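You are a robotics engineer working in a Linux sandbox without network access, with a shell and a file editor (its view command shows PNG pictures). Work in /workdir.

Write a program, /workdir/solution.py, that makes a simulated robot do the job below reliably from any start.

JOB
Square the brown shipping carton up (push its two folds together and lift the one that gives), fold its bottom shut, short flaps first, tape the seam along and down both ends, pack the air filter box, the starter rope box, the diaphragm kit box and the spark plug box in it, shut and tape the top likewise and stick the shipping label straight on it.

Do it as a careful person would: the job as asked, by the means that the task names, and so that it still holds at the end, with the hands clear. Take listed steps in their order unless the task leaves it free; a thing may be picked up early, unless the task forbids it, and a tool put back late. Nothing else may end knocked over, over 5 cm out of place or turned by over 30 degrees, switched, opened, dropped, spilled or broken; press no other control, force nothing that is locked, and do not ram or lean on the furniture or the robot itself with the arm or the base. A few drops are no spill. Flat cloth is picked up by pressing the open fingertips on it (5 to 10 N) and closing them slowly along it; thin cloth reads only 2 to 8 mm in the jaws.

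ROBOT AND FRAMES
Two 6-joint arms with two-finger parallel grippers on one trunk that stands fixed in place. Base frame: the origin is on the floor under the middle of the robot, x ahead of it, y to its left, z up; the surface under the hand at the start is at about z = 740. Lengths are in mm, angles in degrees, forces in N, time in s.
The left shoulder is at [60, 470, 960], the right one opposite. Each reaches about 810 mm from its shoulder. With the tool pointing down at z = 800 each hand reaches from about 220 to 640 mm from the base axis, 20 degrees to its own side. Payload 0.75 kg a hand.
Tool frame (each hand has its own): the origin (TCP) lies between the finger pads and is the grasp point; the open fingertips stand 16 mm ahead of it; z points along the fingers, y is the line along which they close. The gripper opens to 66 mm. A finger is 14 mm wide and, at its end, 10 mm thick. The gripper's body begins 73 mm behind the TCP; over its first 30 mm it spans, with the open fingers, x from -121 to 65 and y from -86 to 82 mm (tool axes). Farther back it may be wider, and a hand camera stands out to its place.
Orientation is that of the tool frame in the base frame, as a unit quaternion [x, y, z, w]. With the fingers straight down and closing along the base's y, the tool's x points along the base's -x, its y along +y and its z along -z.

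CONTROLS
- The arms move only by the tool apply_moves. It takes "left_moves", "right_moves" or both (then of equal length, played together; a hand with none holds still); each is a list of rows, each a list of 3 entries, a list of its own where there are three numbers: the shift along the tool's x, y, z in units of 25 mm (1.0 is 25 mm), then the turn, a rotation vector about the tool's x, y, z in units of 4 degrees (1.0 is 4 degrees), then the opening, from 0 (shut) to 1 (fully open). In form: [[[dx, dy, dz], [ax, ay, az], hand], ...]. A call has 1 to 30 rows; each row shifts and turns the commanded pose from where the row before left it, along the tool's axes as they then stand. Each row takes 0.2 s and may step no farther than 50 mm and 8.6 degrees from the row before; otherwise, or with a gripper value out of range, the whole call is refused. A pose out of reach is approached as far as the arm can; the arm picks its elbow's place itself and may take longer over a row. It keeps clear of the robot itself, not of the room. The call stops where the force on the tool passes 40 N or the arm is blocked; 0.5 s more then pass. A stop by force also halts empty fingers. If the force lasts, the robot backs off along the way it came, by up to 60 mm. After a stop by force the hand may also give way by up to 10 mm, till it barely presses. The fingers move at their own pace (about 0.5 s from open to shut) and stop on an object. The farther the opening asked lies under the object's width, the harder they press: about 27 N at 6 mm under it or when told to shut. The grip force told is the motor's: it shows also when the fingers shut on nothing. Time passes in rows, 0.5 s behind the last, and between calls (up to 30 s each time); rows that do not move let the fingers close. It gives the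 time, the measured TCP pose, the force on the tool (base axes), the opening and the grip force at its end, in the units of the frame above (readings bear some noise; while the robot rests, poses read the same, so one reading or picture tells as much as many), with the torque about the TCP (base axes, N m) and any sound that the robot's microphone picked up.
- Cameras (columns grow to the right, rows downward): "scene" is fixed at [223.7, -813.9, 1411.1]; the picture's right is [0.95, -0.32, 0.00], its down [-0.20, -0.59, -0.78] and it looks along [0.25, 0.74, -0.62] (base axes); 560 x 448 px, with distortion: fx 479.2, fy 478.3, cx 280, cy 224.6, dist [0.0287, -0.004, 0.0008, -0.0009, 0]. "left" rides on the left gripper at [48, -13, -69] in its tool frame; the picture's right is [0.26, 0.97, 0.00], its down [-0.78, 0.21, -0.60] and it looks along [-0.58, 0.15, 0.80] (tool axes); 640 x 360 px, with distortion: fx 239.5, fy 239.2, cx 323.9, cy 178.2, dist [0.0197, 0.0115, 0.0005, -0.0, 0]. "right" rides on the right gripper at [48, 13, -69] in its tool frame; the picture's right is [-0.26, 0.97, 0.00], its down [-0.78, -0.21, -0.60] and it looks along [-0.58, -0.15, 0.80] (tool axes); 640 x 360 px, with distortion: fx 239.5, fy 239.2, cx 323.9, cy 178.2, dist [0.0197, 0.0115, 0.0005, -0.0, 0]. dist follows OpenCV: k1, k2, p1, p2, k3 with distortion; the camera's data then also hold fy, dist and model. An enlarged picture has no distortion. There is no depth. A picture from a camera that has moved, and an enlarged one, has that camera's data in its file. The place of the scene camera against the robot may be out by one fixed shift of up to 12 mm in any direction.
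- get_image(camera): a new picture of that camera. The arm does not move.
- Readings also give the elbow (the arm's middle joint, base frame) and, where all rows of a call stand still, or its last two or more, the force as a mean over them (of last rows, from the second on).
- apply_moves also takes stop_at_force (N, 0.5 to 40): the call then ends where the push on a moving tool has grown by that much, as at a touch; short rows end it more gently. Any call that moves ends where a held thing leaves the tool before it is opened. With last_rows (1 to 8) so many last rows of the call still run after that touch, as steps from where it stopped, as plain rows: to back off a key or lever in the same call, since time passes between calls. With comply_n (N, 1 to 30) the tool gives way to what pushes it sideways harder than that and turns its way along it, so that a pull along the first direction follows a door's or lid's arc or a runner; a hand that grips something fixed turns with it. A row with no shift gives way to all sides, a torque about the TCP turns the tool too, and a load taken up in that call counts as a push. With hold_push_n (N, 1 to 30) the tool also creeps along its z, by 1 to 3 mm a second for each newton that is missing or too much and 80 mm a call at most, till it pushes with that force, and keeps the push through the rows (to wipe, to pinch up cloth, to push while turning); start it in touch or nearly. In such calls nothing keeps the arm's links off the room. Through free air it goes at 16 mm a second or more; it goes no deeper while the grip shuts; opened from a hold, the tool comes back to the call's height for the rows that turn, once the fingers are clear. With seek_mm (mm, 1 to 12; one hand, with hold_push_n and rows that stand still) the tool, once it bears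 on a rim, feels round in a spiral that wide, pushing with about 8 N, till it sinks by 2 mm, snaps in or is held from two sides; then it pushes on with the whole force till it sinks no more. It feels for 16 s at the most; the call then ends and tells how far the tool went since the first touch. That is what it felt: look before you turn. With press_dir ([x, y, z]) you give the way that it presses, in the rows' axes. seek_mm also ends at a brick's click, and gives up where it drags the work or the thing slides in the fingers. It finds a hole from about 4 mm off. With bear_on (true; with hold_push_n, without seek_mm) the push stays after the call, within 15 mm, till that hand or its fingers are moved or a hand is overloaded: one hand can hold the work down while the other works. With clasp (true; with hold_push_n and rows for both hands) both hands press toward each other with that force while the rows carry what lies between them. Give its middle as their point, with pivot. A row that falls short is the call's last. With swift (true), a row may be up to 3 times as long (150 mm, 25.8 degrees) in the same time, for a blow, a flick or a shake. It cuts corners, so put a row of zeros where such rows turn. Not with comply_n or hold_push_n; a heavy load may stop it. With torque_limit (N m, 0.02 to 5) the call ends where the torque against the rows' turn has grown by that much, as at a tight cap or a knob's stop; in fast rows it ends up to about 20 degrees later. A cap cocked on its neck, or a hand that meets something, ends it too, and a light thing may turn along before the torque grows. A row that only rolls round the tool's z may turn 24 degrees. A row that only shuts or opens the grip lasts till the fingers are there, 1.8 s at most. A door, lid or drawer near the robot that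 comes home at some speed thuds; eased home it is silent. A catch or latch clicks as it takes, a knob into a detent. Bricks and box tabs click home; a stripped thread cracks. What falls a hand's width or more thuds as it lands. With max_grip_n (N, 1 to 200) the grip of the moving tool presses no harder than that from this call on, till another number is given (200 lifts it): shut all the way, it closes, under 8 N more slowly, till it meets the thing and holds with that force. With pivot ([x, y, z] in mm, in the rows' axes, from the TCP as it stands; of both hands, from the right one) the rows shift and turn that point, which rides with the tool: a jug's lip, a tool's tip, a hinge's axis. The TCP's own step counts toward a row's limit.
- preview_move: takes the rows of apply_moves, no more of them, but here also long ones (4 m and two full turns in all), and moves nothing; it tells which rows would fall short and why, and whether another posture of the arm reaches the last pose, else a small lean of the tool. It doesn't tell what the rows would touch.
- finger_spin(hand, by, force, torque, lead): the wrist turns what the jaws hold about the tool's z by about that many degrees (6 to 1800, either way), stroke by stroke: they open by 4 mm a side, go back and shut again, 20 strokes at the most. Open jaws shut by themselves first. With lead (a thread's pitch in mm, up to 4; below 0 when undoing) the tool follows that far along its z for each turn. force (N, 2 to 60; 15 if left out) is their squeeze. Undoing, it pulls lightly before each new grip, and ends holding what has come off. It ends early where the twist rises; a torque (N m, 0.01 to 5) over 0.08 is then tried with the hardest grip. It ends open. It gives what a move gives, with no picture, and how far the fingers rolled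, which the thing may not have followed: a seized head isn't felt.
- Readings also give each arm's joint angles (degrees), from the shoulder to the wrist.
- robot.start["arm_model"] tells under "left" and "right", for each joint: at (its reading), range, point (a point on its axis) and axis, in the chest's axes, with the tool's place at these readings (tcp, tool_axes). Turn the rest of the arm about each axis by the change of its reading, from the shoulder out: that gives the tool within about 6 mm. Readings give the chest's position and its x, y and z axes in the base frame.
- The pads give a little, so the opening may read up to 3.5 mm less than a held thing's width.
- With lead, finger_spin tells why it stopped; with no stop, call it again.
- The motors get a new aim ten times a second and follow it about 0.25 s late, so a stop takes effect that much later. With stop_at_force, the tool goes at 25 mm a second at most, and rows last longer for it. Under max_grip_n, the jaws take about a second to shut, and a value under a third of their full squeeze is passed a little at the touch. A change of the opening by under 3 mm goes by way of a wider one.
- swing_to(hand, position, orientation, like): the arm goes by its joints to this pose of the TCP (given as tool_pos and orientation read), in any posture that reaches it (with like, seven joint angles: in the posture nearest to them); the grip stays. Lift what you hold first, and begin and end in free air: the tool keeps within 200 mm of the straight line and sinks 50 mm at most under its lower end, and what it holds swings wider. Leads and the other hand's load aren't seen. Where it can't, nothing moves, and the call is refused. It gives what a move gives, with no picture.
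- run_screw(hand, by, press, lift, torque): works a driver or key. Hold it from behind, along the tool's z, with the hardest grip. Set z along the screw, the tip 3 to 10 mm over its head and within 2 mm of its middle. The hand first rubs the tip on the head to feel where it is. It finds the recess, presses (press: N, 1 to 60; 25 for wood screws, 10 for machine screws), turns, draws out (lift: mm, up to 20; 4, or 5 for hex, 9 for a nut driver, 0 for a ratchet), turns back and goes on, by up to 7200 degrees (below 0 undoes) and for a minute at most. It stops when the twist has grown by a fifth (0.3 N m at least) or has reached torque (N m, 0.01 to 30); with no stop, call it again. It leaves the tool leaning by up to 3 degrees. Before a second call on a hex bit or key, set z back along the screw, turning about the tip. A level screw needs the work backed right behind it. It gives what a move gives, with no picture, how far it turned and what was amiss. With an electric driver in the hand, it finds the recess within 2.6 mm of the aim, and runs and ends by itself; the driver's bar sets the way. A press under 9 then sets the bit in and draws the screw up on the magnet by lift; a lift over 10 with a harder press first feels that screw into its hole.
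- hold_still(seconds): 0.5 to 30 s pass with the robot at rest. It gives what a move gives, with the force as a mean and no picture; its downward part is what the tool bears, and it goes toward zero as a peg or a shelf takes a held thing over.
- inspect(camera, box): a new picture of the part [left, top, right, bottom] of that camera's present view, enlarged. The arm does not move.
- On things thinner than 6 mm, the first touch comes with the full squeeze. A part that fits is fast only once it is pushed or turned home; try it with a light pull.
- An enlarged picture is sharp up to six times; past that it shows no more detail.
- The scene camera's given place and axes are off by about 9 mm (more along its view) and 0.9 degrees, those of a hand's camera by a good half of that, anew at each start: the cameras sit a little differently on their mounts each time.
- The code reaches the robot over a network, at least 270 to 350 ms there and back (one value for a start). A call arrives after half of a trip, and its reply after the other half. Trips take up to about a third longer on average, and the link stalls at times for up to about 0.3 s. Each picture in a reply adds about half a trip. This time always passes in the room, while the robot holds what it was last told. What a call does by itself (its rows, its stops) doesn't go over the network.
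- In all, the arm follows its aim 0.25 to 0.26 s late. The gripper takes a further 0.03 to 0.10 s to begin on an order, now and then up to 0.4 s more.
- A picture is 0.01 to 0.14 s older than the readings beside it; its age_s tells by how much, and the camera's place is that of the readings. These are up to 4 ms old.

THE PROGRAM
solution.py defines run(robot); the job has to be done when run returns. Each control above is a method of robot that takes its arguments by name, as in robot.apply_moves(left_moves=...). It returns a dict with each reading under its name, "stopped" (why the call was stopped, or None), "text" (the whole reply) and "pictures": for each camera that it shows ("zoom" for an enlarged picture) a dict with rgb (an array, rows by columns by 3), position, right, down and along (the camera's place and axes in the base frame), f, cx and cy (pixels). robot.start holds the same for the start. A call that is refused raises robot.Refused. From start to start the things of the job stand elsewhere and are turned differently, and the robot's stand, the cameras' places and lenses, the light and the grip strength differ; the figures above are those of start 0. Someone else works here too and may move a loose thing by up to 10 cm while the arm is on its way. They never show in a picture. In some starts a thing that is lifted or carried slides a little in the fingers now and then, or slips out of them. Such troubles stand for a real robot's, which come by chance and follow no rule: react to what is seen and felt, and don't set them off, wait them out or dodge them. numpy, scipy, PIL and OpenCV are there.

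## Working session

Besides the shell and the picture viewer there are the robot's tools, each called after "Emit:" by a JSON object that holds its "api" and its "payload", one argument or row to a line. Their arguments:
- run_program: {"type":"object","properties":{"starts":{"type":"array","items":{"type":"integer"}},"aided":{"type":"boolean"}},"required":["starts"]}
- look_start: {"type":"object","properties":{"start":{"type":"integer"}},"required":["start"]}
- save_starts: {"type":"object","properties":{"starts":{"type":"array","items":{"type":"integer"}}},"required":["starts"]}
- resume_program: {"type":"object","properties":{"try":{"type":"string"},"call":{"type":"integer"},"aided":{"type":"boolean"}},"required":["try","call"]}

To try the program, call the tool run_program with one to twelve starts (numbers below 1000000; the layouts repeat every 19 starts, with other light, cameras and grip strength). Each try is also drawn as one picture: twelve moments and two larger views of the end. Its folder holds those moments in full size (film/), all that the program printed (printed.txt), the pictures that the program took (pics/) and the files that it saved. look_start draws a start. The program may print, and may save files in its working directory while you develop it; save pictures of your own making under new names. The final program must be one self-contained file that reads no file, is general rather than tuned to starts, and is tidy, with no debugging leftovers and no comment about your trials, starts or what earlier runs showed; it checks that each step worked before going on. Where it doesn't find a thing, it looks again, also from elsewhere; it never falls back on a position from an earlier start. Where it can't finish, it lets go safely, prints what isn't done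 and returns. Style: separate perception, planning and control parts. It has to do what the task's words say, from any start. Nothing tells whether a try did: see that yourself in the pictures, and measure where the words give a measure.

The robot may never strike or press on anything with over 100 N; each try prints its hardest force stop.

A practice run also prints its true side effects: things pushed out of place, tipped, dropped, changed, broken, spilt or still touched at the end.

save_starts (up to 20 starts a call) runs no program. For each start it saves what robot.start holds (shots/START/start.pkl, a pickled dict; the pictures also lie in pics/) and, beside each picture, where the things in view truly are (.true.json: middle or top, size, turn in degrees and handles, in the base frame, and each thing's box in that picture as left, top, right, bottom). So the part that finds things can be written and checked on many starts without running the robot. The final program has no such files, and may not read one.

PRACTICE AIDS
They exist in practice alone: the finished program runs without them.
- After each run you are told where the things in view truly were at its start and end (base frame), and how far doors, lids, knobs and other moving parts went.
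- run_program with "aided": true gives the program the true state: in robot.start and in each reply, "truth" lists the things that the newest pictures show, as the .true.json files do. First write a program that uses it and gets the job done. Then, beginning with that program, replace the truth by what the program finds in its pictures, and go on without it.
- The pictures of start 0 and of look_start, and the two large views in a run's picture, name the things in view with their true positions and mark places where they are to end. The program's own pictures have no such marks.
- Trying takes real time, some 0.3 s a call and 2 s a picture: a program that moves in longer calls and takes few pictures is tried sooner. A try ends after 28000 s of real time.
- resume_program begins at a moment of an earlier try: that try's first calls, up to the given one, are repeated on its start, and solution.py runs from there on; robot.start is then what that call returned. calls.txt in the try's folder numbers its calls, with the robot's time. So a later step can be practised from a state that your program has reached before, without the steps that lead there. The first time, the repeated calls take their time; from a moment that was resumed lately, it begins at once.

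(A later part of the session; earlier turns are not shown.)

```bash
cd /workdir; sed -n 1,300p src/e_plan.py
```

```text
# ======================================================================================
# Planning: free space and routes
# ======================================================================================

def tip_at(point, axes):
    """The tool pose whose fingertips' middle is at that point."""
    return Pose(point, axes).advanced(-TIP)


def leaning(way, lean, x):
    """Tool axes that point down and lean by so much toward that level way."""
    return axes_from(way * sind(lean) - UP * cosd(lean), x=x)


def gripper_points(opening):
    """Points on the gripper's outside, in tool axes, the fingertips' eight first."""
    fingers = np.stack([finger_points(opening, side) for side in (1, -1)], 1).reshape(-1, 3)
    rail = [(x, y, z) for x in (-23, 23) for y in (-84, -42, 0, 42, 84) for z in (-73, -98)]
    cameras = ([(68, y, z) for y in (-30, 0, 30) for z in (-66, -95)] +
               [(x, y, z) for x in (-70, -121) for y in (-22, 22) for z in (-100, -145)])
    return np.concatenate([fingers, rail, cameras])


def arm_balls(hand, q, opening, load=()):
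    """Balls that stand for the arm, its gripper and the points (in tool axes) of what it holds."""
    elbow, wrist, tool = arm_points(hand, q)
    points = tool @ np.concatenate([gripper_points(opening), np.reshape(load, (-1, 3))])
    links = np.concatenate([np.linspace(tool @ vec(0, 0, -115), wrist, 4), np.linspace(wrist, elbow, 9)[1:],
                            np.linspace(elbow, shoulder(hand), 8)[1:]])
    return np.concatenate([points, links]), np.r_[np.zeros(len(points)), np.full(len(links), 40.0)]


def trunk_room(hand, q):
    """How far the wrist and the hand are from where the robot stops them near its own trunk."""
    _, wrist, tool = arm_points(hand, q)
    return min(np.hypot(point[0] - 10, point[2] - 805) - radius
               for point, radius in ((wrist, 172), (tool @ vec(0, 0, -100), 205)))


class Space:
    """What the arms must keep clear of: the table, blocks (each a pose and half sizes) and each other."""

    def __init__(self, blocks, arms=()):
        self.middles = np.array([pose.pos for pose, _ in blocks]).reshape(-1, 1, 3)
        self.axes = np.array([pose.rot for pose, _ in blocks]).reshape(-1, 3, 3)
        self.halves = np.array([half for _, half in blocks]).reshape(-1, 1, 3)
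        self.arms = {arm.hand: arm_balls(arm.hand, arm.aim, arm.opening, arm.load) for arm in arms}

    def off(self, points):
        """Each point's distance from the nearest block."""
        over = np.abs((points - self.middles) @ self.axes) - self.halves
        off = np.linalg.norm(np.maximum(over, 0), axis=2) + np.minimum(over.max(2), 0)
        return off.min(0, initial=500.0)

    def clearance(self, arm, q, opening=None, table=True):
        """The arm's least distance from anything."""
        points, radii = arm_balls(arm.hand, q, arm.opening if opening is None else opening, arm.load)
        least = (np.minimum(self.off(points), points[:, 2] - TABLE if table else np.inf) - radii).min()
        for hand, (others, other_radii) in self.arms.items():
            if hand != arm.hand:
                least = min(least, (cdist(points, others) - radii[:, None] - other_radii).min() - 25)
        return min(least, trunk_room(arm.hand, q) + 20)


def lifted(arm, q, by):
    """The posture with the tool straight over its place, by so much or as far as it goes."""
    for _ in range(int(by // 30)):
        higher = arm.solve(arm.pose_at(q).shifted(30 * UP), q)
        if higher is None or np.abs(higher - q).max() > 30:
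            break
        q = higher
    return q


# What is kept clear of before the table has been seen: all that is low, and all that is far.
UNSEEN = [(Pose((600, 0, TABLE)), vec(400, 900, 85)), (Pose((880, 0, TABLE)), vec(190, 900, 270))]


def rest_posture(hand):
    return inverse(hand, Pose((340, 480 * SIDE[hand], 1040), POINTING_DOWN))


def route(arm, goal, space, margin=30.0, opening=None):
    """A joint track to the goal posture that keeps the margin, or the most of it that its ends allow."""
    def clearance(q):
        return space.clearance(arm, q, opening)

    def track_via(*stations):
        stations = [arm.aim, *stations, goal]
        return [q for a, b in zip(stations, stations[1:]) if np.abs(a - b).max() > 0.01 for q in joint_line(arm.hand, a, b)]

    def candidates():
        rest = rest_posture(arm.hand)
        yield ()
        for first, last in ((60, 60), (0, 120), (120, 0), (120, 120), (210, 210)):
            yield lifted(arm, arm.aim, first), lifted(arm, goal, last)
        for first, last in ((60, 60), (150, 150)):
            yield lifted(arm, arm.aim, first), rest, lifted(arm, goal, last)
        for first, last in ((60, 60), (150, 150), (240, 150)):
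            ends = lifted(arm, arm.aim, first), lifted(arm, goal, last)
            yield ends[0], *(np.r_[rest[:3], end[3:]] for end in ends), ends[1]
        dice = np.random.default_rng(0)
        for spread in np.linspace(8, 45, 70):
            ends = lifted(arm, arm.aim, dice.choice((0, 60, 150))), lifted(arm, goal, dice.choice((0, 60, 150)))
            middle = np.mean(ends, axis=0) + spread * (dice.normal(size=6) * (0.6, 0.6, 0.6, 1, 1, 1) - (0, 0.7, 0, 0, 0, 0))
            if joint_room(middle) > 6 and middle[2] > 60 and arm_points(arm.hand, middle)[1][0] > 170:
                yield ends[0], middle, ends[1]

    ends = [(arm.pose_at(q), clearance(q)) for q in (arm.aim, goal)]

    def shortfall(q, before):
        if q[SHOULDER] < before[SHOULDER] and arm.strain(before) > 0.975:
            return margin
        tool = arm.pose_at(q)
        return min(margin, *(room - 3 + 0.2 * np.dot(tool.gap(end), (1, 2)) for end, room in ends)) - clearance(q)

    best, least = None, 0.6 * margin
    for stations in candidates():
        track, worst = track_via(*stations) or [goal], 0.0
        for before, q in zip([arm.aim] + track, track):
            worst = max(worst, shortfall(q, before))
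            if worst >= least:
                break
        if worst < least:
            best, least = track, worst
        if least <= 0:
            break
    return best


# ======================================================================================
# Planning: where to look from
# ======================================================================================

def camera_mount(hand):
    s = SIDE[hand]
    return Pose((48, -13 * s, -70), axes_from((-0.574, 0.154 * s, 0.804), x=(0.259 * s, 0.966, 0)))


def looking_at(hand, target, distance, azimuth, dip, roll=0.0, high=0.0):
    """The tool pose whose camera sees the target from that far, looking that way and so far down.

    With no roll the fingers point below the line of sight; at 180 they point above it.
    The target shows so many degrees over the picture's middle, where the fingertips end.
    """
    along = rot_z(azimuth) @ rot_y(dip) @ X
    axes = axes_from(along, x=rot_z(azimuth) @ Y) @ rot_z(roll) @ rot_x(-high)
    return Pose(target - distance * along, axes) @ camera_mount(hand).inv()


# Distance, azimuth against the line from the shoulder, dip and roll of the calibration pictures.
CALIBRATION_VIEWS = ((340, -60, 55, -120), (340, 0, 45, -60), (340, 60, 45, -90), (340, 10, 70, 0),
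                     (340, 60, 45, 60), (400, 60, 45, 150), (340, 0, 45, 90))


def calibration_postures(arm, middle):
    """Postures of varied joint angles from which the hand's camera sees the flat carton."""
    s, toward = SIDE[arm.hand], middle - shoulder(arm.hand)
    found = []
    for distance, azimuth, dip, roll in CALIBRATION_VIEWS:
        for nearer in range(0, 200, 20):
            target = middle - nearer * unit(toward * (1, 1, 0))
            pose = looking_at(arm.hand, target, distance, bearing(toward) - s * azimuth, dip, -s * roll)
            q = inverse(arm.hand, pose, room=6)
            if q is not None and q[4] > 12 and abs(q[3]) < 110:
                found.append(q)
                break
    return found


# Dip, turn and share of the wished distance for one look after another.
VIEWPOINTS = ((62, 0, 1.0), (52, 35, 1.15), (52, -35, 1.15), (75, 0, 1.35))


def viewpoints(arm, target, distance, azimuth, dip, space, high=12.0):
    """Free postures from which the camera sees the target, the nearest to the wished one first."""
    found = []
    for turn, tilt, roll in itertools.product((0, -15, 15, -30, 30), (0, 12, -12), range(-90, 91, 30)):
        q = arm.solve(looking_at(arm.hand, target, distance, azimuth + turn, min(dip + tilt, 89), roll, high), UPRIGHT_WRIST, room=5)
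        if q is not None and abs(q[3]) < 125:
            found.append((abs(turn) + abs(tilt) + 0.15 * abs(roll) + 0.05 * np.abs(q - arm.aim).sum() + max(0, 20 - q[4]), q))
    return (q for _, q in sorted(found, key=lambda pair: pair[0]) if space.clearance(arm, q, FULL_OPENING) > 30)


# ======================================================================================
# Planning: raising the flat carton. Poses are in its axes.
# ======================================================================================

BRACE_OPENING, FOLD_LANE = 45.0, -15.0
OVERBEND, MOST_OVERBEND, SQUARE = 135, 146, 84
LOWER_TIP, UPPER_TIP = vec(0, BRACE_OPENING / 2, TIP), vec(0, -BRACE_OPENING / 2 - 6, TIP)
FLAT_BLOCK = Pose((FLAT_MIDDLE, 0, FLAT_TOP / 2)), vec(FLAT_RIGHT - FLAT_MIDDLE, FLAT_HALF_WIDTH, FLAT_TOP / 2)
FLAT_FACE = corners(vec(FLAT_RIGHT - FLAT_MIDDLE - 4, FLAT_HALF_WIDTH - 4, 0))[::2] + (FLAT_MIDDLE, 0, 10)


def flat_level(x):
    return np.interp(x, (FLAT_LEFT, 40), (2 * CARD, FLAT_TOP))


def sliding(hand, flat):
    """The open hand presses on its end of the flat carton, off its middle if the trunk is near."""
    x = -65 if hand == "left" else 205
    y = np.clip(300 - (flat @ (x * X))[0], 0, 88)
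    return tip_at(vec(x, y, flat_level(x) + 1), leaning(SIDE[hand] * X, 25, -SIDE[hand] * X))


def on_end_wall(side, corner, radius, off):
    """A point so far up the left (-1) or right (1) wall, and so far outside it."""
    return vec(side * (HALF_LENGTH + off * sind(corner)) + radius * cosd(corner), FOLD_LANE,
               CARD + radius * sind(corner) - side * off * cosd(corner))


def bracing(corner, back=0.0):
    """The open left hand stops the left fold with its lower finger, and later the left wall with the upper."""
    axes = leaning(X, np.interp(corner, (0, 16, 55, 135), (22, 26, 55, 64)), -Y)
    if corner <= 55:
        return Pose((-112 - back, FOLD_LANE, np.interp(corner, (16, 55), (3, 8))), axes) @ Pose(-LOWER_TIP)
    return Pose(on_end_wall(-1, corner, np.interp(corner, (55, 135), (58, 70)), CARD + back), axes) @ Pose(-UPPER_TIP)


def raising(corner, back=0.0, lean=26.0):
    """The shut right hand pushes on the right fold and lifts it."""
    point = on_end_wall(1, corner, np.interp(corner, (20, 50), (152, 138)), np.interp(corner, (0, 20, 50, 90, 120), (2, 4, 7, 5.5, 4.5)))
    return tip_at(point + back * X, leaning(-X, np.interp(corner, (16, 70), (lean, 70)), X))


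def raising_room(arms, flat, space):
    """The least room that the carton and the arms have when it is raised there; below 0 if it cannot be."""
    cartons = [Carton.lying(flat, corner) for corner in (0, 10, 20, 30, 45, 90)]
    room = space.off(np.concatenate([carton.rim() for carton in cartons])).min()
    corners_passed = (0, 16, 32, 48, 64, 80, 96, 112, OVERBEND)
    for hand, pose, opening in (("right", raising, 0), ("left", bracing, BRACE_OPENING)):
        if room < 0:
            break
        path = [flat @ pose(0, 15)] + [flat @ pose(corner) for corner in corners_passed]
        track = arms[hand].trace(line(path[0], *path, step=60, turn=12), arms[hand].solve(path[0], UPRIGHT_WRIST, -90), room=6)
        if track is None or min(q[ELBOW] for q in track) < 45:
            return -1.0
        room = min(room, 2 * track_room(track), *(space.clearance(arms[hand], q, opening, table=False) for q in track))
    return room


def plan_raising(arms, flat, space):
    """The place nearest to the flat carton's own where there is room to raise it, or the one with the most."""
    shifts = itertools.product(range(-120, 151, 15), range(-120, 181, 15), (0, -7, 7, -14, 14))
    best, most, rim = None, 5.0, Carton.lying(Pose(), 0).rim()
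    shifts = [shift for shift in shifts if 365 <= flat.pos[0] + shift[0] <= 470 and -110 <= flat.pos[1] + shift[1] <= 150]
    for dx, dy, turn in sorted(shifts, key=lambda shift: np.linalg.norm(np.multiply(shift, (1, 1, 4))))[:350]:
        place = on_table(flat.pos[0] + dx, flat.pos[1] + dy, flat.yaw + turn)
        passing = [space.off(flat.toward(place, part) @ rim).min() for part in (0, 0.25, 0.5, 0.75)]
        room = raising_room(arms, place, space) if min(passing) > min(passing[0], 5) - 1 else -1
        if room > (12 if dx == dy == turn == 0 else 20):
            return place
        if room > most:
            best, most = place, room
    return best


# ======================================================================================
# Planning: carrying the carton between both hands
# ======================================================================================

CLASP_OPENING = 40.0
EASY_SPOT, TURNING_SPOT, PACKING_SPOT = (400, 20, -85), (410, 30, -90), (395, 75, -90)


def carry_path(carton, goal):
    """Poses that lift the carton just clear of the table, take it over to the goal and set it down."""
    shape = carton.moved(Pose()).points()
    way = [carton.pose] + line(carton.pose, goal, step=20)
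    rise = max(TABLE + 14 - (pose @ shape)[:, 2].min() + pose.pos[2] for pose in way)
    start, end = (Pose((*pose.pos[:2], rise), pose.rot) for pose in (carton.pose, goal))
    return line(carton.pose, start, end, goal.shifted(8 * UP), step=20) + line(goal.shifted(8 * UP), goal, step=4)


def clasp_pose(hand, carton, middle, around, pitch):
    """The tool pose, in the carton's axes, with both fingertips on the end wall about that (y, z).

    The wrist stands out from the carton's long axis toward "around" (0 is along y, 90 along z).
    """
    inward, out = SIDE[hand] * X, vec(0, cosd(around), sind(around))
    point = vec(-middle[0] * cosd(carton.corner), *middle) - inward * (HALF_OUTSIDE[0] + 4 * sind(pitch))
    return tip_at(point, axes_from(inward * cosd(pitch) - out * sind(pitch), x=-out))


def track_room(track):
    """How far a joint track keeps from the ends of the ranges and from a straight wrist."""
    bend = np.array([q[4] for q in track])
    return min(2 * min(map(joint_room, track)), (bend * np.sign(bend[0])).min())


def plan_clasp(arm, carton, path, space):
    """The hold, in the carton's axes, with which the arm best follows the carton's path.

    Gives it with the posture to begin in, or None.
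    """
    up = unit((carton.pose.rot[2] + path[-1].rot[2])[1:])
    middle = np.clip(45 * up, (-34, -12), (34, 12))
```

```bash
cd /workdir; sed -n 300,600p src/e_plan.py
```

```text
    middle = np.clip(45 * up, (-34, -12), (34, 12))
    panels, back = Space(list(carton.moved(Pose()).panels().values())), -30 * SIDE[arm.hand] * X
    best, most = None, 3.0
    holds = [*itertools.product(range(-180, 180, 15), (30, 45, 15, 0), (0,)), *itertools.product((0, -15, 15), (45, 52), (16,))]
    for turn, pitch, higher in holds:
        if higher and most > 12:
            break
        hold = clasp_pose(arm.hand, carton, middle + higher * up, bearing(up) + turn, pitch)
        if panels.off(hold @ gripper_points(CLASP_OPENING)[8:]).min() < 6:
            continue
        poses = [carton.pose @ hold.shifted(back)] + [pose @ hold for pose in [carton.pose] + path[::2]] + [path[-1] @ hold.shifted(back)]
        for start in postures(arm.hand, poses[0]):
            track = arm.trace(poses, start)
            room = min(track_room(track), 28 - 0.02 * np.abs(track[0] - arm.aim).sum()) if track else 0
            if room > most:
                room = min(room, *(space.clearance(arm, q, CLASP_OPENING) for q in track))
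            if room > most:
                best, most = (hold, track[0]), room
    return best


# ======================================================================================
# Planning: flaps and tape. Poses are in the standing carton's axes: x right, y away, z up.
# ======================================================================================

LID, END = HALF_OUTSIDE[2], HALF_OUTSIDE[0]
HOLDING = leaning(X, 16, -Y)
STRADDLE = 36.0


def on_flap(out, angle, radius, off=CARD / 2, along=0.0):
    """A point so far from the hinge of the flap on that side, and so far outside the middle of its card."""
    wall, hinge, sideways = (HALF_LENGTH, SHORT_HINGE, Y) if out[0] else (HALF_WIDTH, LONG_HINGE, X)
    return (out * (wall + CARD / 2 - radius * sind(angle) + off * cosd(angle)) +
            UP * (hinge + radius * cosd(angle) + off * sind(angle)) + along * sideways)


def folding_left(angle):
    """The open left hand pushes the left short flap with one finger; the other passes over it."""
    point = on_flap(-X, angle, np.interp(angle, (0, 60, 90), (60, 62, 66)), along=34)
    return tip_at(point + 34 * HOLDING[:, 1] * np.sign(HOLDING[0, 1]), HOLDING)


def holding_short(depth):
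    """The open left hand has a finger on each short flap."""
    return tip_at(vec(7, 34, SHORT_HINGE - depth), HOLDING)


def folding_right(angle):
    point = on_flap(X, angle, np.interp(angle, (0, 45, 100), (62, 56, 42)), 4, along=-5)
    return tip_at(point, leaning(rot_z(np.interp(angle, (0, 60), (-35, 0))) @ -X, 46, -X))


def folding_near(angle):
    """The open right hand pushes the near long flap with its upper finger; the lower ends on the wall."""
    axes = leaning(Y, 40, X)
    point = on_flap(-Y, angle, np.interp(angle, (0, 30, 60, 90), (66, 60, 50, 48)), np.interp(angle, (0, 50), (5.5, 2)), along=15)
    return tip_at(point - 33 * axes[:, 1] * np.sign(axes[2, 1]), axes)


def folding_far(angle):
    """The left hand pushes the far long flap with one finger; the other ends on the near flap."""
    point = on_flap(Y, angle, np.interp(angle, (0, 45, 90), (64, 62, 74.75 - STRADDLE / 2)), np.interp(angle, (0, 90), (2, 4)), along=-25)
    return tip_at(point - Y * (STRADDLE / 2 + np.interp(angle, (0, 90), (0, 2))), leaning(X, 46, X))


def holding_aside():
    """The shut left hand presses on the far flap, clear of the tape gun's way."""
    way = rot_z(-40) @ X
    return tip_at(vec(-58, 54, LID + 3), leaning(way, 60, way))


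def spreading(hand, angle):
    """The shut hand pushes a long flap outward: the left one the far flap, the right one the near."""
    s = SIDE[hand]
    return tip_at(on_flap(s * Y, angle, 58, -np.interp(angle, (-60, 0), (5, 7))), leaning(s * X, 45, -s * X))


GUN_GRIP = Pose((-62, HANDLE[1], -10), rot_y(12) @ POINTING_DOWN)
TAPE_LEG, FIRST_TILT = 48.0, -25.0
ROLLER_SIDE, ROLLER_LID = END + ROLLER_RADIUS, LID + ROLLER_RADIUS
SEALING_SPOT, SEALING_DRIFTS = (420, -28, -62), (Pose(), Pose((2, 5, 0), rot_z(-1)))
TAPING_START, TAPING_END = vec(30, 20, 110, -165, 55, 20), vec(70, 60, 60, -100, 90, -100)


def gun_at(x, z, tilt, skew=0.0):
    """The gun with its roller's axis at (x, 0, z), travelling to the left; at tilt 0 it points straight down."""
    return Pose((x, 0, z), rot_z(skew) @ axes_from(-Y, x=X * sind(tilt) - UP * cosd(tilt))) @ Pose(-ROLLER)


def plan_taping(arm, at, hold):
    """The least skew with which the arm gets the gun up the right wall, and the most tilt with
    which it gets it down the left one; or None. The hold is the gun's pose in the tool's axes."""
    def reaches(places, tilt, skew, like):
        track = [arm.solve(at @ gun_at(x, z, tilt, skew) @ hold.inv(), like, room=3) for x, z in places]
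        return all(q is not None and np.abs(q - like).max() < 90 and trunk_room(arm.hand, q) > 5 for q in track)

    low = LID - TAPE_LEG
    up = ((ROLLER_SIDE + 30, low + 25), (ROLLER_SIDE + 18, low), (ROLLER_SIDE - 5, low), (ROLLER_SIDE - 5, ROLLER_LID + 8))
    down = ((-ROLLER_SIDE - 5, low + 8), (-ROLLER_SIDE + 4, low + 8), (-ROLLER_SIDE - 5, LID))
    skew = next((skew for skew in range(0, -13, -1) if reaches(up, FIRST_TILT, skew, TAPING_START)), None)
    tilt = next((tilt for tilt in range(52, 43, -2) if reaches(down, tilt, 0, TAPING_END)), None)
    return None if None in (skew, tilt) else (skew, tilt)


def can_seal(arms, at):
    """Whether both arms reach for shutting and taping the carton that stands so."""
    holds = [arms["left"].solve(at @ pose, UPRIGHT_WRIST) for pose in (holding_short(18), folding_far(90), holding_aside())]
    return all(q is not None and q[ELBOW] > 29 for q in holds) and plan_taping(arms["right"], at, GUN_GRIP.inv()) is not None


def plan_sealing(arms, roll, flaps, space):
    """The place and turn at which to shut and tape the carton: with room round it, and well within both arms' reach."""
    clasp = clasp_pose("right", Carton(Pose()), (0, 12), 90, 45).shifted(30 * X) @ gripper_points(CLASP_OPENING)
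    tools = np.concatenate([clasp, gun_at(ROLLER_SIDE + 18, LID - TAPE_LEG, FIRST_TILT) @ gun_points()])
    best, most = None, 0.0
    for x, y, yaw in sorted(itertools.product(range(388, 437, 8), range(-44, 5, 8), (-58, -60, -62, -64)),
                            key=lambda spot: np.abs(np.subtract(spot, SEALING_SPOT) * (1, 1, 3)).sum()):
        carton = Carton.resting(x, y, yaw, roll, flaps)
        room = min(space.off(carton.rim()).min(), space.off(carton.standing @ tools).min() + 8, 28)
        if room > most:
            strays = [Pose(carton.pose.pos + size * np.r_[way[:2], 0], rot_z(yaw + 0.45 * size * way[2]))
                      for size in (3, 6, 9) for way in corners(np.ones(3))]
            room *= np.mean([can_seal(arms, at) for at in strays])
        if room > most:
            best, most = (x, y, yaw), room
    return best


def gun_exit(q):
    """Postures that bring the gun back from the left wall.

    There the shoulder is too weak to lift it, so the elbow lifts it and the wrist folds it in first.
    """
    raised = vec(q[0], q[1], 30, q[3], q[4], q[5])
    level = vec(q[0], q[1], 30, q[3], q[4] + 15, -140)
    folded = vec(q[0] - 5, q[1], 36, -113, 122, -140)
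    return [raised, level, folded, folded + vec(-10, -25, 20, 0, 0, 0), vec(35, 15, 95, -110, 70, -110)]


def gun_points():
    """Points on the tape gun's outside."""
    turns = np.linspace(0, 360, 10, endpoint=False)
    rings = [middle + (radius * cosd(a), radius * sind(a), z) for middle, radius in ((ROLL, ROLL_RADIUS), (ROLLER, ROLLER_RADIUS))
             for a in turns for z in (-29, 29)]
    return np.concatenate([rings, HANDLE + corners(HANDLE_HALF)])


# ======================================================================================
# Planning: the boxes
# ======================================================================================

GRIP_DEPTH, GRIP_SHIFT, FLOOR = 15.0, 10.0, CARD / 2 - SHORT_HINGE
UPRIGHT, ANY_LEAN = (0,), (0, -10, -20, -30)
PILE_END = dict(zip(BOXES, (1, -1, -1, 1)))
WORK_ZONE = Pose((355, 30, TABLE)), vec(200, 235, 100)
BRACING_LANE = Pose((-210, FOLD_LANE, 0)), vec(105, 40, 100)


def box_opening(half):
    return min(FULL_OPENING, 2 * half[1] + 26)


def box_grips(arm, box, space, leans=UPRIGHT):
    """The grips across a box (its pose and half sizes) that the arm has, in the box's axes, each with its posture over it.

    A grip leans along the box, and an upright one is shifted toward the hand's back.
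    """
    pose, half = box
    for lean, turned in itertools.product(leans, (0, 180)):
        grip = tip_at(rot_z(turned) @ vec(GRIP_SHIFT * sind(90 + 3 * lean), 0, half[2] - GRIP_DEPTH), rot_z(turned) @ rot_y(lean) @ POINTING_DOWN)
        path = [(pose @ grip).advanced(by) for by in (-75, -35, 0)] + [(pose @ grip).shifted(55 * UP)]
        start = arm.solve(path[0], UPRIGHT_WRIST, 6)
        track = start is not None and arm.trace(path, start, room=6)
        if track and min(q[ELBOW] for q in track) > 38 and track_room(track) > 12:
            if min(space.clearance(arm, q, box_opening(half), table=False) for q in track) > 1:
                yield grip, track[0]


def packing_blocks():
    """The carton as it will stand for packing."""
    flaps = {(wall, BOTTOM): 90.0 for wall in WALLS} | {(wall, TOP): -35.0 for wall in ("front", "back")}
    return Carton.resting(*PACKING_SPOT, 0, flaps).panels().values()


def plan_parking(arm, half, grip, table, free, space, later):
    """The nearest pose on the free cells where the arm can put the box that it holds so, and later take it upright."""
    places = table.PLACES[free & grown(free, -1)]
    places = places[(np.linalg.norm(places - shoulder(arm.hand), axis=1) < 620) & (places[:, 0] > 275)]
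    for place in sorted(places, key=lambda place: place[0] + 0.7 * place[1]):
        for yaw in (90, -90, 0, 180, 45, -45, 135, -135):
            pose = on_table(*place[:2], yaw, TABLE + half[2])
            if table.all_in(free, footprint(pose, half)) and space.off(footprint(pose, half)).min() > 26:
                track = [arm.solve((pose @ grip).shifted(height * UP), UPRIGHT_WRIST, 8) for height in (0, 60)]
                if all(q is not None and q[WRIST] > 12 and space.clearance(arm, q, box_opening(half), table=False) > 5 for q in track):
                    if any(q[ELBOW] > 48 for _, q in box_grips(arm, (pose, half), later)):
                        return pose
    return None


def dragging(hand, point, lean):
    """The shut hand reaches out and has its fingertips on that point."""
    way = unit((point - shoulder(hand)) * (1, 1, 0))
    return tip_at(point, leaning(way, lean, -way))


def plan_drag(arms, box, space):
    """How a fingertip can draw a far box toward the left arm: the hand, and its first and last pose; or None."""
    pose, half = box
    top, rim = pose.pos + half[2] * UP, footprint(Pose(pose.pos * (1, 1, 0) + UP * (TABLE + 4), pose.rot), half)
    least = min(space.off(rim).min() - 2, 6)

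    def reaches(hand, tool):
        stations = [arms[hand].solve(tool.shifted(height * UP), UPRIGHT_WRIST, 3) for height in (0, 40)]
        return all(q is not None and q[ELBOW] > 34 and q[WRIST] > 10 and space.clearance(arms[hand], q, 0) > 3 for q in stations)

    def touching(hand, shift):
        return next((tool for tool in (dragging(hand, top + shift, lean) for lean in (25, 33, 40, 45, 49, 53)) if reaches(hand, tool)), None)

    def remoteness(shift):
        return max(np.linalg.norm((top + shift - shoulder("left"))[:2]), 520) + 0.15 * np.linalg.norm(shift)

    for hand in HANDS:
        start, found = touching(hand, np.zeros(3)), []
        for way in range(70, 211, 10) if start else ():
            for shift in np.outer(range(15, 241, 15), rot_z(way) @ X):
                end = (top + shift)[1] < 330 and space.off(rim + shift).min() > least and touching(hand, shift)
                if not end or not reaches(hand, start.toward(end, 0.5)):
                    break
                found.append((remoteness(shift), end))
        score, end = min(found, key=lambda pair: pair[0], default=(np.inf, None))
        if score < remoteness(np.zeros(3)) - 10:
            return hand, start, end
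    return None


def packing_pose(half, end, level):
    """The tool's pose, in the standing carton's axes, when it lets go of a box over that end's pile."""
    return tip_at(vec(36 * end, 0, max(level + 2 * half[2] - GRIP_DEPTH + 1, LONG_HINGE - 76)), axes_from(-UP, x=end * X))


# ======================================================================================
# Planning: the label
# ======================================================================================

LABEL_PITCH, LABEL_BAR, LABEL_LANE, LABELLING_SPOT = 30.0, -33.0, -26.0, (400, 100, -90)
HELD_LABEL = np.array([(x, y, z) for x in (-38, 38) for y in (-25, 25) for z in (0, 100)], float)


def pinching(roll):
    """The fingers pinch the label's free end, with the camera to one side or the other (1 or -1); in the label's axes."""
    along = Y * cosd(LABEL_PITCH) - UP * sind(LABEL_PITCH)
    return tip_at(LABEL_BAR * Y - 9 * along, axes_from(along, x=roll * X))


def plan_pinch(arm, label, space):
    """The roll with which the arm best pinches the label, and its posture just short of it; or None."""
    found = [(min(space.clearance(arm, q, 50), 30) - 0.02 * np.abs(q - UPRIGHT_WRIST).sum(), roll, q)
             for roll in (1, -1) for q in postures(arm.hand, (label @ pinching(roll)).advanced(-40))
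             if joint_room(q) > 5 and arm.trace(peeling(label, roll), q)]
    return max(found, key=lambda entry: entry[0])[1:] if found else None


def peeling(label, roll):
    """The poses from the pinch on that lift the label off its backing."""
    return [label @ pinching(roll).shifted(by) for by in ((0, 0, 0), (0, 7, 25), (0, 13, 50), (0, 13, 75), (0, -20, 150))]


def laying(roll, x, height):
    """The hand holds the label along the lid, so high over it; in the standing carton's axes."""
    return Pose((x, LABEL_LANE, LID + height), axes_from(-X * cosd(LABEL_PITCH) - UP * sind(LABEL_PITCH), x=roll * Y))


def dabbing(x, height=0.0, lane=LABEL_LANE):
    return tip_at(vec(x, lane, LID + 2 + height), leaning(X, 25, X))
```

```bash
cd /workdir; sed -n 1,380p src/f_job.py
```

```text
# ======================================================================================
# The job: getting about and looking
# ======================================================================================

class NoWay(Failure):
    """No route was found, and nothing has moved."""


class Bench:
    """What is known of the things on the table, and how the hands get about and look at them."""

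    def __init__(self, rig):
        self.rig = rig
        self.table = self.bare = self.flat = self.carton = self.gun = self.label = None
        self.views, self.board, self.boxes, self.tumbled = [], [], {}, set()

    def blocks(self, *without):
        """Blocks for all things but the named ones."""
        blocks = {name: [box] for name, box in self.boxes.items()}
        blocks["board"] = self.board if self.table else UNSEEN
        if self.flat:
            blocks["flat"] = [(self.flat @ FLAT_BLOCK[0], FLAT_BLOCK[1])]
        if self.carton:
            blocks["carton"] = list(self.carton.panels().values())
        blocks["gun"] = self.gun_blocks()
        if self.label:
            blocks["feeder"] = [(self.label @ Pose(FEEDER), FEEDER_HALF), (self.label, LABEL_HALF)]
        return [block for name in blocks if name not in without for block in blocks[name]]

    def gun_blocks(self):
        return [(self.gun @ pose, half) for pose, half in GUN_BLOCKS] if self.gun else []

    def space(self, *without, arms=False):
        return Space(self.blocks(*without), self.rig.arms.values() if arms else ())

    def go(self, hand, goal, opening=None, like=UPRIGHT_WRIST):
        """Takes a hand through free space to a pose or a posture."""
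        arm = self.rig.arms[hand]
        posture = arm.solve(goal, like) if isinstance(goal, Pose) else goal
        if posture is None:
            raise Failure(f"the {hand} hand cannot reach {goal.pos.round()}")
        track = route(arm, posture, self.space(arms=True), opening=max(arm.opening, opening or 0))
        if track is None:
            raise NoWay(f"the {hand} hand has no free way to {arm.pose_at(posture).pos.round()}")
        arm.trim = np.zeros(6)
        self.rig.travel(hand, track, opening)

    def rest(self, *hands):
        for hand in hands:
            if np.abs(self.rig.arms[hand].aim - rest_posture(hand)).max() > 5:
                self.go(hand, rest_posture(hand))

    def look_at(self, hand, target, distance, dip=55, turn=0):
        """The hand's picture of the target, or None if it has no free place to take it from."""
        azimuth = bearing(target - shoulder(hand)) + turn
        for posture in itertools.islice(viewpoints(self.rig.arms[hand], target, distance, azimuth, dip, self.space(arms=True)), 0, 9, 4):
            with contextlib.suppress(NoWay):
                self.go(hand, posture, FULL_OPENING)
                return self.rig.look(hand)
        return None

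    def search(self, what, find, targets, hands, distance):
        """Looks at the targets from one place after another, till find makes something of a picture."""
        for (dip, turn, farther), target, hand in itertools.product(VIEWPOINTS, targets, hands):
            view = self.look_at(hand, target, farther * distance, dip, turn)
            found = view and find(view)
            if found:
                return found
        raise Failure(f"{what} was not found")

    def calibrate_arms(self):
        """Finds the flat carton, and from many pictures of it how the arms and cameras truly lie."""
        rig, views = self.rig, []
        self.rest(*HANDS)
        flat = self.search("the flat carton", find_flat, [vec(400, -70, TABLE)], ("right", "left"), 420)
        self.rest("left")
        for hand in ("right", "left"):
            for posture in calibration_postures(rig.arms[hand], flat @ (FLAT_MIDDLE, 0, 5)):
                self.go(hand, posture)
                views.append(rig.look(hand))
            self.rest(hand)
        calibrations, flat, shares = calibrate(views, flat)
        if any(sum(share > 0.15 for view, share in zip(views, shares) if view.hand == hand) < 5 for hand in HANDS):
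            raise Failure("the pictures of the flat carton do not agree")
        for hand in HANDS:
            rig.arms[hand].set_calibration(calibrations[hand])
        for view in views:
            view.pose = calibrations[view.hand].camera(view.told, view.read, view.joints)
        self.flat, self.views = flat, views

    def survey(self):
        """Finds the boxes, the label, the tape gun, the board and the bare table."""
        lefts = [vec(330, 450, TABLE), vec(480, 320, TABLE), vec(600, 80, TABLE)]
        rights = [vec(620, -200, TABLE), self.flat.pos + (70, -400, 0)]
        views = [self.look_at("left", target, 370, 62) for target in lefts]
        self.rest("left")
        views += [self.look_at("right", target, 370, 55) for target in rights]
        self.rest("right")
        views = [view for view in views if view]

        def nearest(find, place=lambda found: found.pos):
            """What find gives for the picture that was taken nearest to the thing."""
            for pictures in (views, self.views):
                found = [(np.linalg.norm(place(thing) - view.pose.pos), thing) for view in pictures for thing in [find(view)] if thing]
                if found:
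                    return min(found, key=lambda pair: pair[0])[1]
            return None

        self.label = nearest(find_label) or self.search("the label", find_label, rights, ("right",), 330)
        self.gun = nearest(find_gun) or self.search("the tape gun", find_gun, rights[::-1], ("right",), 330)
        for name in BOXES:
            find = functools.partial(find_box, name=name, others=self.gun_blocks())
            self.boxes[name] = nearest(find, lambda box: box[0].pos) or self.search(f"the {name}", find, lefts[::-1], ("left",), 300)
        self.table = TableMap(views + self.views)
        self.bare = self.table.usable(self.blocks("board", "gun", "feeder"))
        self.board = self.table.board(self.blocks("board"))

    def see_box(self, name, view=None):
        """Finds a box again near where it was. Given a picture, it looks elsewhere only if that shows it gone."""
        before, half = self.boxes[name]
        find = functools.partial(find_box, name=name, near=before.pos, tumbled=name in self.tumbled, others=self.gun_blocks())
        found = view and find(view)
        if found or not view or gone_from(view, [before @ corners(half)]):
            pose, half = found or self.search(f"the {name}", find, [before.pos], ("left",), 260)
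            self.boxes[name] = on_table(*pose.pos[:2], before.yaw + wrap(pose.yaw - before.yaw, 180), pose.pos[2]), half

    def see_flat(self):
        def find(view):
            rough = refine_flat([view], self.flat) or find_flat(view)
            return rough and refine_flat([view], rough)

        self.flat = self.search("the flat carton", find, [self.flat @ (FLAT_MIDDLE, 0, 0)], ("right", "left"), 380)

    def see_carton(self, hands=HANDS, guesses=None, shear=2.0):
        """Finds the carton again, and gives the pictures."""
        views = []
        for dip, turn, farther in VIEWPOINTS[:3]:
            views += filter(None, [self.look_at(hand, self.carton.pose.pos, 370 * farther, dip - 12, turn) for hand in hands])
            found = views and find_carton(views, guesses or [self.carton], shear)
            if found:
                self.carton = found
                return views
        raise Failure("the carton was not found")

    def see_gun(self):
        self.gun = self.search("the tape gun", functools.partial(find_gun, near=self.gun), [self.gun.pos], ("right",), 270)

    def expect_carton(self, *hands):
        """Makes sure, from where the hands are, that the carton has not been moved."""
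        if any(gone_from(self.rig.look(hand), self.carton.parts()) for hand in hands):
            raise Failure("the carton is no longer where it was")


# ======================================================================================
# The job: its steps
# ======================================================================================

CLASP_FORCE, FOLD_FORCE, HOLD_FORCE, WALL_FORCE, SEAM_FORCE, SLIDE_FORCE, DAB_FORCE = 12.0, 5.0, 16.0, 6.0, 8.0, 6.0, 6.0


class Job(Bench):
    """The steps of the job. Each begins by looking, so that it can be tried again after a mishap."""

    def __init__(self, rig):
        super().__init__(rig)
        self.gun_home = self.gun_in_hand = self.box_in_hand = self.label_roll = None
        self.overbend = OVERBEND
        self.piles = {1: FLOOR, -1: FLOOR}

    def holds(self, hand, width):
        return -4.5 < self.rig.arms[hand].width - width < 3

    # ---- Boxes ----

    def take_box(self, name, choose):
        """Lifts a box with the left hand, by the grip that choose gives for it as it lies. False if it has none."""
        rig, arm = self.rig, self.rig.left
        if self.box_in_hand:
            self.put_box_down()
        for _ in range(4):
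            chosen = choose(self.boxes[name])
            if chosen is None:
                return False
            grip, posture = chosen
            self.go("left", posture, FULL_OPENING)
            rig.settle("left")
            self.see_box(name, rig.look("left"))
            pose, half = self.boxes[name]
            if max(np.divide(arm.goal.gap((pose @ grip).advanced(-75)), (15, 12))) < 1:
                break
        else:
            raise Failure(f"the {name} is not where the hand comes for it")
        rig.move(left=[(pose @ grip).advanced(-30)], openings={"left": box_opening(half)})
        rig.settle("left")
        rig.move(left=[pose @ grip], step=10)
        rig.grip("left", 0)
        if not self.holds("left", 2 * half[1]):
            raise Failure(f"the {name} was missed")
        del self.boxes[name]
        self.box_in_hand, arm.load = (name, half, grip), grip.inv() @ corners(half)
        rig.move(left=[(pose @ grip).shifted(55 * UP)])
        return True

    def let_box_go(self, opening):
        if not self.holds("left", 2 * self.box_in_hand[1][1]):
            raise Failure(f"the {self.box_in_hand[0]} has slipped")
        self.rig.grip("left", opening)
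        self.box_in_hand, self.rig.left.load = None, ()

    def put_box_down(self, keep_free=()):
        """Puts the held box on bare table, outside those blocks."""
        rig, (name, half, grip) = self.rig, self.box_in_hand
        areas = [grown(self.bare, -inset) & ~self.table.covered_by([*keep_free, WORK_ZONE], margin)
                 for inset, margin in ((3, 12), (2, -20), (1, -40))] + [grown(self.bare, -1)]
        later = Space([*self.blocks("flat", "carton"), *packing_blocks()])
        pose = next(filter(None, (plan_parking(rig.left, half, grip, self.table, free, self.space(), later) for free in areas)), None)
        if pose is None:
            raise Failure(f"there is no room to put the {name} down")
        self.go("left", (pose @ grip).shifted(55 * UP))
        rig.move(left=[(pose @ grip).shifted(12 * UP)])
        rig.settle("left")
        rig.move(left=[pose @ grip], step=5)
        self.let_box_go(box_opening(half))
        self.boxes[name] = pose, half
        rig.move(left=[(pose @ grip).shifted(55 * UP)])

    def drag_box(self, name):
        """Draws a box that is too far for a grip toward the left arm, with a fingertip on its top."""
        rig = self.rig
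        self.see_box(name)
        pose, half = self.boxes[name]
        plan = plan_drag(rig.arms, self.boxes[name], self.space(name))
        if plan is None:
            raise Failure(f"no hand can get at the {name}")
        hand, start, end = plan
        shift = end @ (TIP * UP) - start @ (TIP * UP)
        self.rest(*(other for other in HANDS if other != hand))
        self.go(hand, start.shifted(40 * UP), 0)
        rig.move(**{hand: [start.shifted(10 * UP)]})
        rig.settle(hand)
        press = -SLIDE_FORCE * UP
        rig.move(**{hand: [start, (start, press), (end, press + 0.4 * SLIDE_FORCE * unit(shift)), end, end.shifted(40 * UP)]},
                 step=8, partly=True)
        self.boxes[name] = pose.shifted(shift), half
        self.rest("right")
        self.see_box(name)

    def park_box(self, name, keep_free=()):
        """Puts a box where it is out of the way and the left hand can take it upright."""
        def choose(box):
            return next(box_grips(self.rig.left, box, self.space(name, "flat"), ANY_LEAN), None)

        for _ in range(4):
            if self.take_box(name, choose):
                return self.put_box_down(keep_free)
            self.drag_box(name)
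        raise Failure(f"the {name} stays out of reach")

    def clear_boxes(self):
        """Moves the boxes that lie in the carton's way, or too far to be packed from there; the nearest first."""
        place = plan_raising(self.rig.arms, self.flat, self.space("flat", *BOXES)) or self.flat
        keep_free = [(place @ BRACING_LANE[0], BRACING_LANE[1])] + [(pose @ FLAT_BLOCK[0], FLAT_BLOCK[1] + 12) for pose in (self.flat, place)]
        zones = Space([(pose, half + (0, 0, 100)) for pose, half in [*keep_free, WORK_ZONE]])
        names = sorted(self.boxes, key=lambda name: np.linalg.norm(self.boxes[name][0].pos - shoulder("left")))
        far = [name for name in names if not any(box_grips(self.rig.left, self.boxes[name], self.space(name)))]
        for name in names:
            pose, half = self.boxes[name]
            hinders = any(pose.gap(self.boxes[other][0])[0] < 220 for other in far if names.index(other) >= names.index(name))
            if hinders or zones.off(footprint(pose, half)).min() < 2:
                self.park_box(name, keep_free)

    def pack(self, name):
        rig, arm = self.rig, self.rig.left
        if name in self.tumbled and self.is_packed(name):
            self.boxes.pop(name, None)
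            return
        self.see_carton(("right",))
        at, end = self.carton.standing, PILE_END[name]

        def over(half):
            drop = at @ packing_pose(half, end, self.piles[end])
            return Pose((*drop.pos[:2], at.pos[2] + 150 + half[2]), drop.rot)

        def choose(box):
            there = arm.solve(over(box[1]), UPRIGHT_WRIST, room=-90)
            return min(box_grips(arm, box, self.space(name)), key=lambda pair: np.abs(pair[1] - there).sum(), default=None)

        if not self.take_box(name, choose):
            self.park_box(name)
            if not self.take_box(name, choose):
                raise Failure(f"the {name} cannot be taken upright")
        half = self.box_in_hand[1]
        if self.piles[end] + 2 * half[2] > SHORT_HINGE - CARD:
            end = -end
        drop = at @ packing_pose(half, end, self.piles[end])
        self.go("left", over(half))
        self.expect_carton("right")
        rig.move(left=[drop.shifted(45 * UP)])
        rig.settle("left")
        rig.move(left=[drop], step=10)
        self.let_box_go(FULL_OPENING)
        self.piles[end] += 2 * half[2] + 2
        rig.move(left=[over(half).shifted(-15 * UP)])
        if not (box_in_carton(rig.look("left"), name, self.carton) or self.is_packed(name)):
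            self.lose_box(name, half)
            raise Failure(f"the {name} is not in the carton")

    def is_packed(self, name):
        views = (self.look_at(hand, self.carton.pose.pos, 300, 80) for hand in ("left",))
        return any(view and box_in_carton(view, name, self.carton) for view in views)

    def lose_box(self, name, half):
        """Notes that a box has fallen from the left hand, so that it is looked for under it."""
        self.boxes[name] = on_table(*self.rig.left.pose.pos[:2], z=TABLE + half[2]), half
        self.tumbled.add(name)
        self.box_in_hand, self.rig.left.load = None, ()

    # ---- Squaring up ----

    def slide_flat(self, place):
        """Both open hands press on the flat carton and slide it to that place."""
        rig, press = self.rig, -SLIDE_FORCE * UP
        starts, ends = ({hand: flat @ sliding(hand, self.flat) for hand in HANDS} for flat in (self.flat, place))
        for hand in HANDS:
            self.go(hand, starts[hand].shifted(45 * UP), BRACE_OPENING)
        rig.settle(*HANDS)
        pull = 0.4 * SLIDE_FORCE * unit(place.pos - self.flat.pos + 1e-6 * UP)
        rig.move(**{hand: [starts[hand], (starts[hand], press), (starts[hand], press + pull), (ends[hand], press + pull), ends[hand],
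                           ends[hand].shifted(45 * UP)] for hand in HANDS}, step=8, turn=2)
        self.flat = place

    def place_flat(self):
        """Gets the flat carton to where there is room to raise it."""
        for tries_left in (2, 1, 0):
            self.see_flat()
            space = self.space("flat")
            if self.flat.pos[0] > 355 and raising_room(self.rig.arms, self.flat, space) > (10 if tries_left == 2 else 4):
                return
            place = plan_raising(self.rig.arms, self.flat, space)
            if place is None or not tries_left:
                raise Failure("there is no room to raise the carton")
            self.slide_flat(place)

    def press_folds(self, front, *stages, step=20.0, lean=26.0):
        """Moves both hands on the lying carton. A stage is its corner angle, the force between the
        folds, the downward force of the left and of the right hand, and how far both stand back."""
        stations = {"left": [], "right": []}
        for corner, squeeze, left_down, right_down, back in stages:
            across = squeeze * front.rot @ unit((HALF_LENGTH + HALF_WIDTH * cosd(corner), 0, HALF_WIDTH * sind(corner)))
            stations["left"].append((front @ bracing(corner, back), across * (1, 1, 0) - left_down * UP))
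            stations["right"].append((front @ raising(corner, back, lean), -across - right_down * UP))
        self.rig.left.contact = LOWER_TIP if stages[0][0] <= 55 else UPPER_TIP
        self.rig.move(**stations, step=step)
        return np.linalg.norm(self.rig.left.touch - self.rig.right.touch)

    def reach_folds(self, front, corner, back):
        self.go("left", (front @ bracing(corner, back)).shifted(50 * UP), BRACE_OPENING)
        self.go("right", (front @ raising(corner, back)).shifted(50 * UP), 0)
        self.rig.settle(*HANDS)

    def lift_fold(self):
        """Pushes the two folds together and lifts the right one till the carton has begun to open."""
        front = self.flat
        self.reach_folds(front, 0, 6)
        if any(gone_from(self.rig.look(hand), [front @ FLAT_FACE]) for hand in HANDS):
            raise Failure("the flat carton is no longer where it was")
        for lean, force in ((26, 18), (32, 20), (22, 22)):
            self.press_folds(front, (0, 0, 0, 0, 6), (0, 0, 4, 3, 6), lean=lean, step=12)
            span = self.press_folds(front, (0, force / 2, 5, 3, 0), (0, force, 5, 2, 0), (0, force, 5, 2, 0), lean=lean)
            change = self.press_folds(front, (0, force, 5, 0, 0), (12, force, 5, 0, 0), (16, 14, 5, 0, 0), (20, 14, 5, 0, 0), lean=lean, step=7) - span
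            if -18 < change < -4.5:
                self.flat, self.carton = None, Carton.lying(front, 20)
                return
            self.press_folds(front, (20, 4, 4, 0, 0), (2, 4, 4, 0, 0), (0, 0, 0, 0, 6), lean=lean, step=7)
        raise Failure("the carton's fold does not lift")

    def bend_past_square(self):
        """With both hands on the carton, raises it so far past square that it springs back to square."""
```

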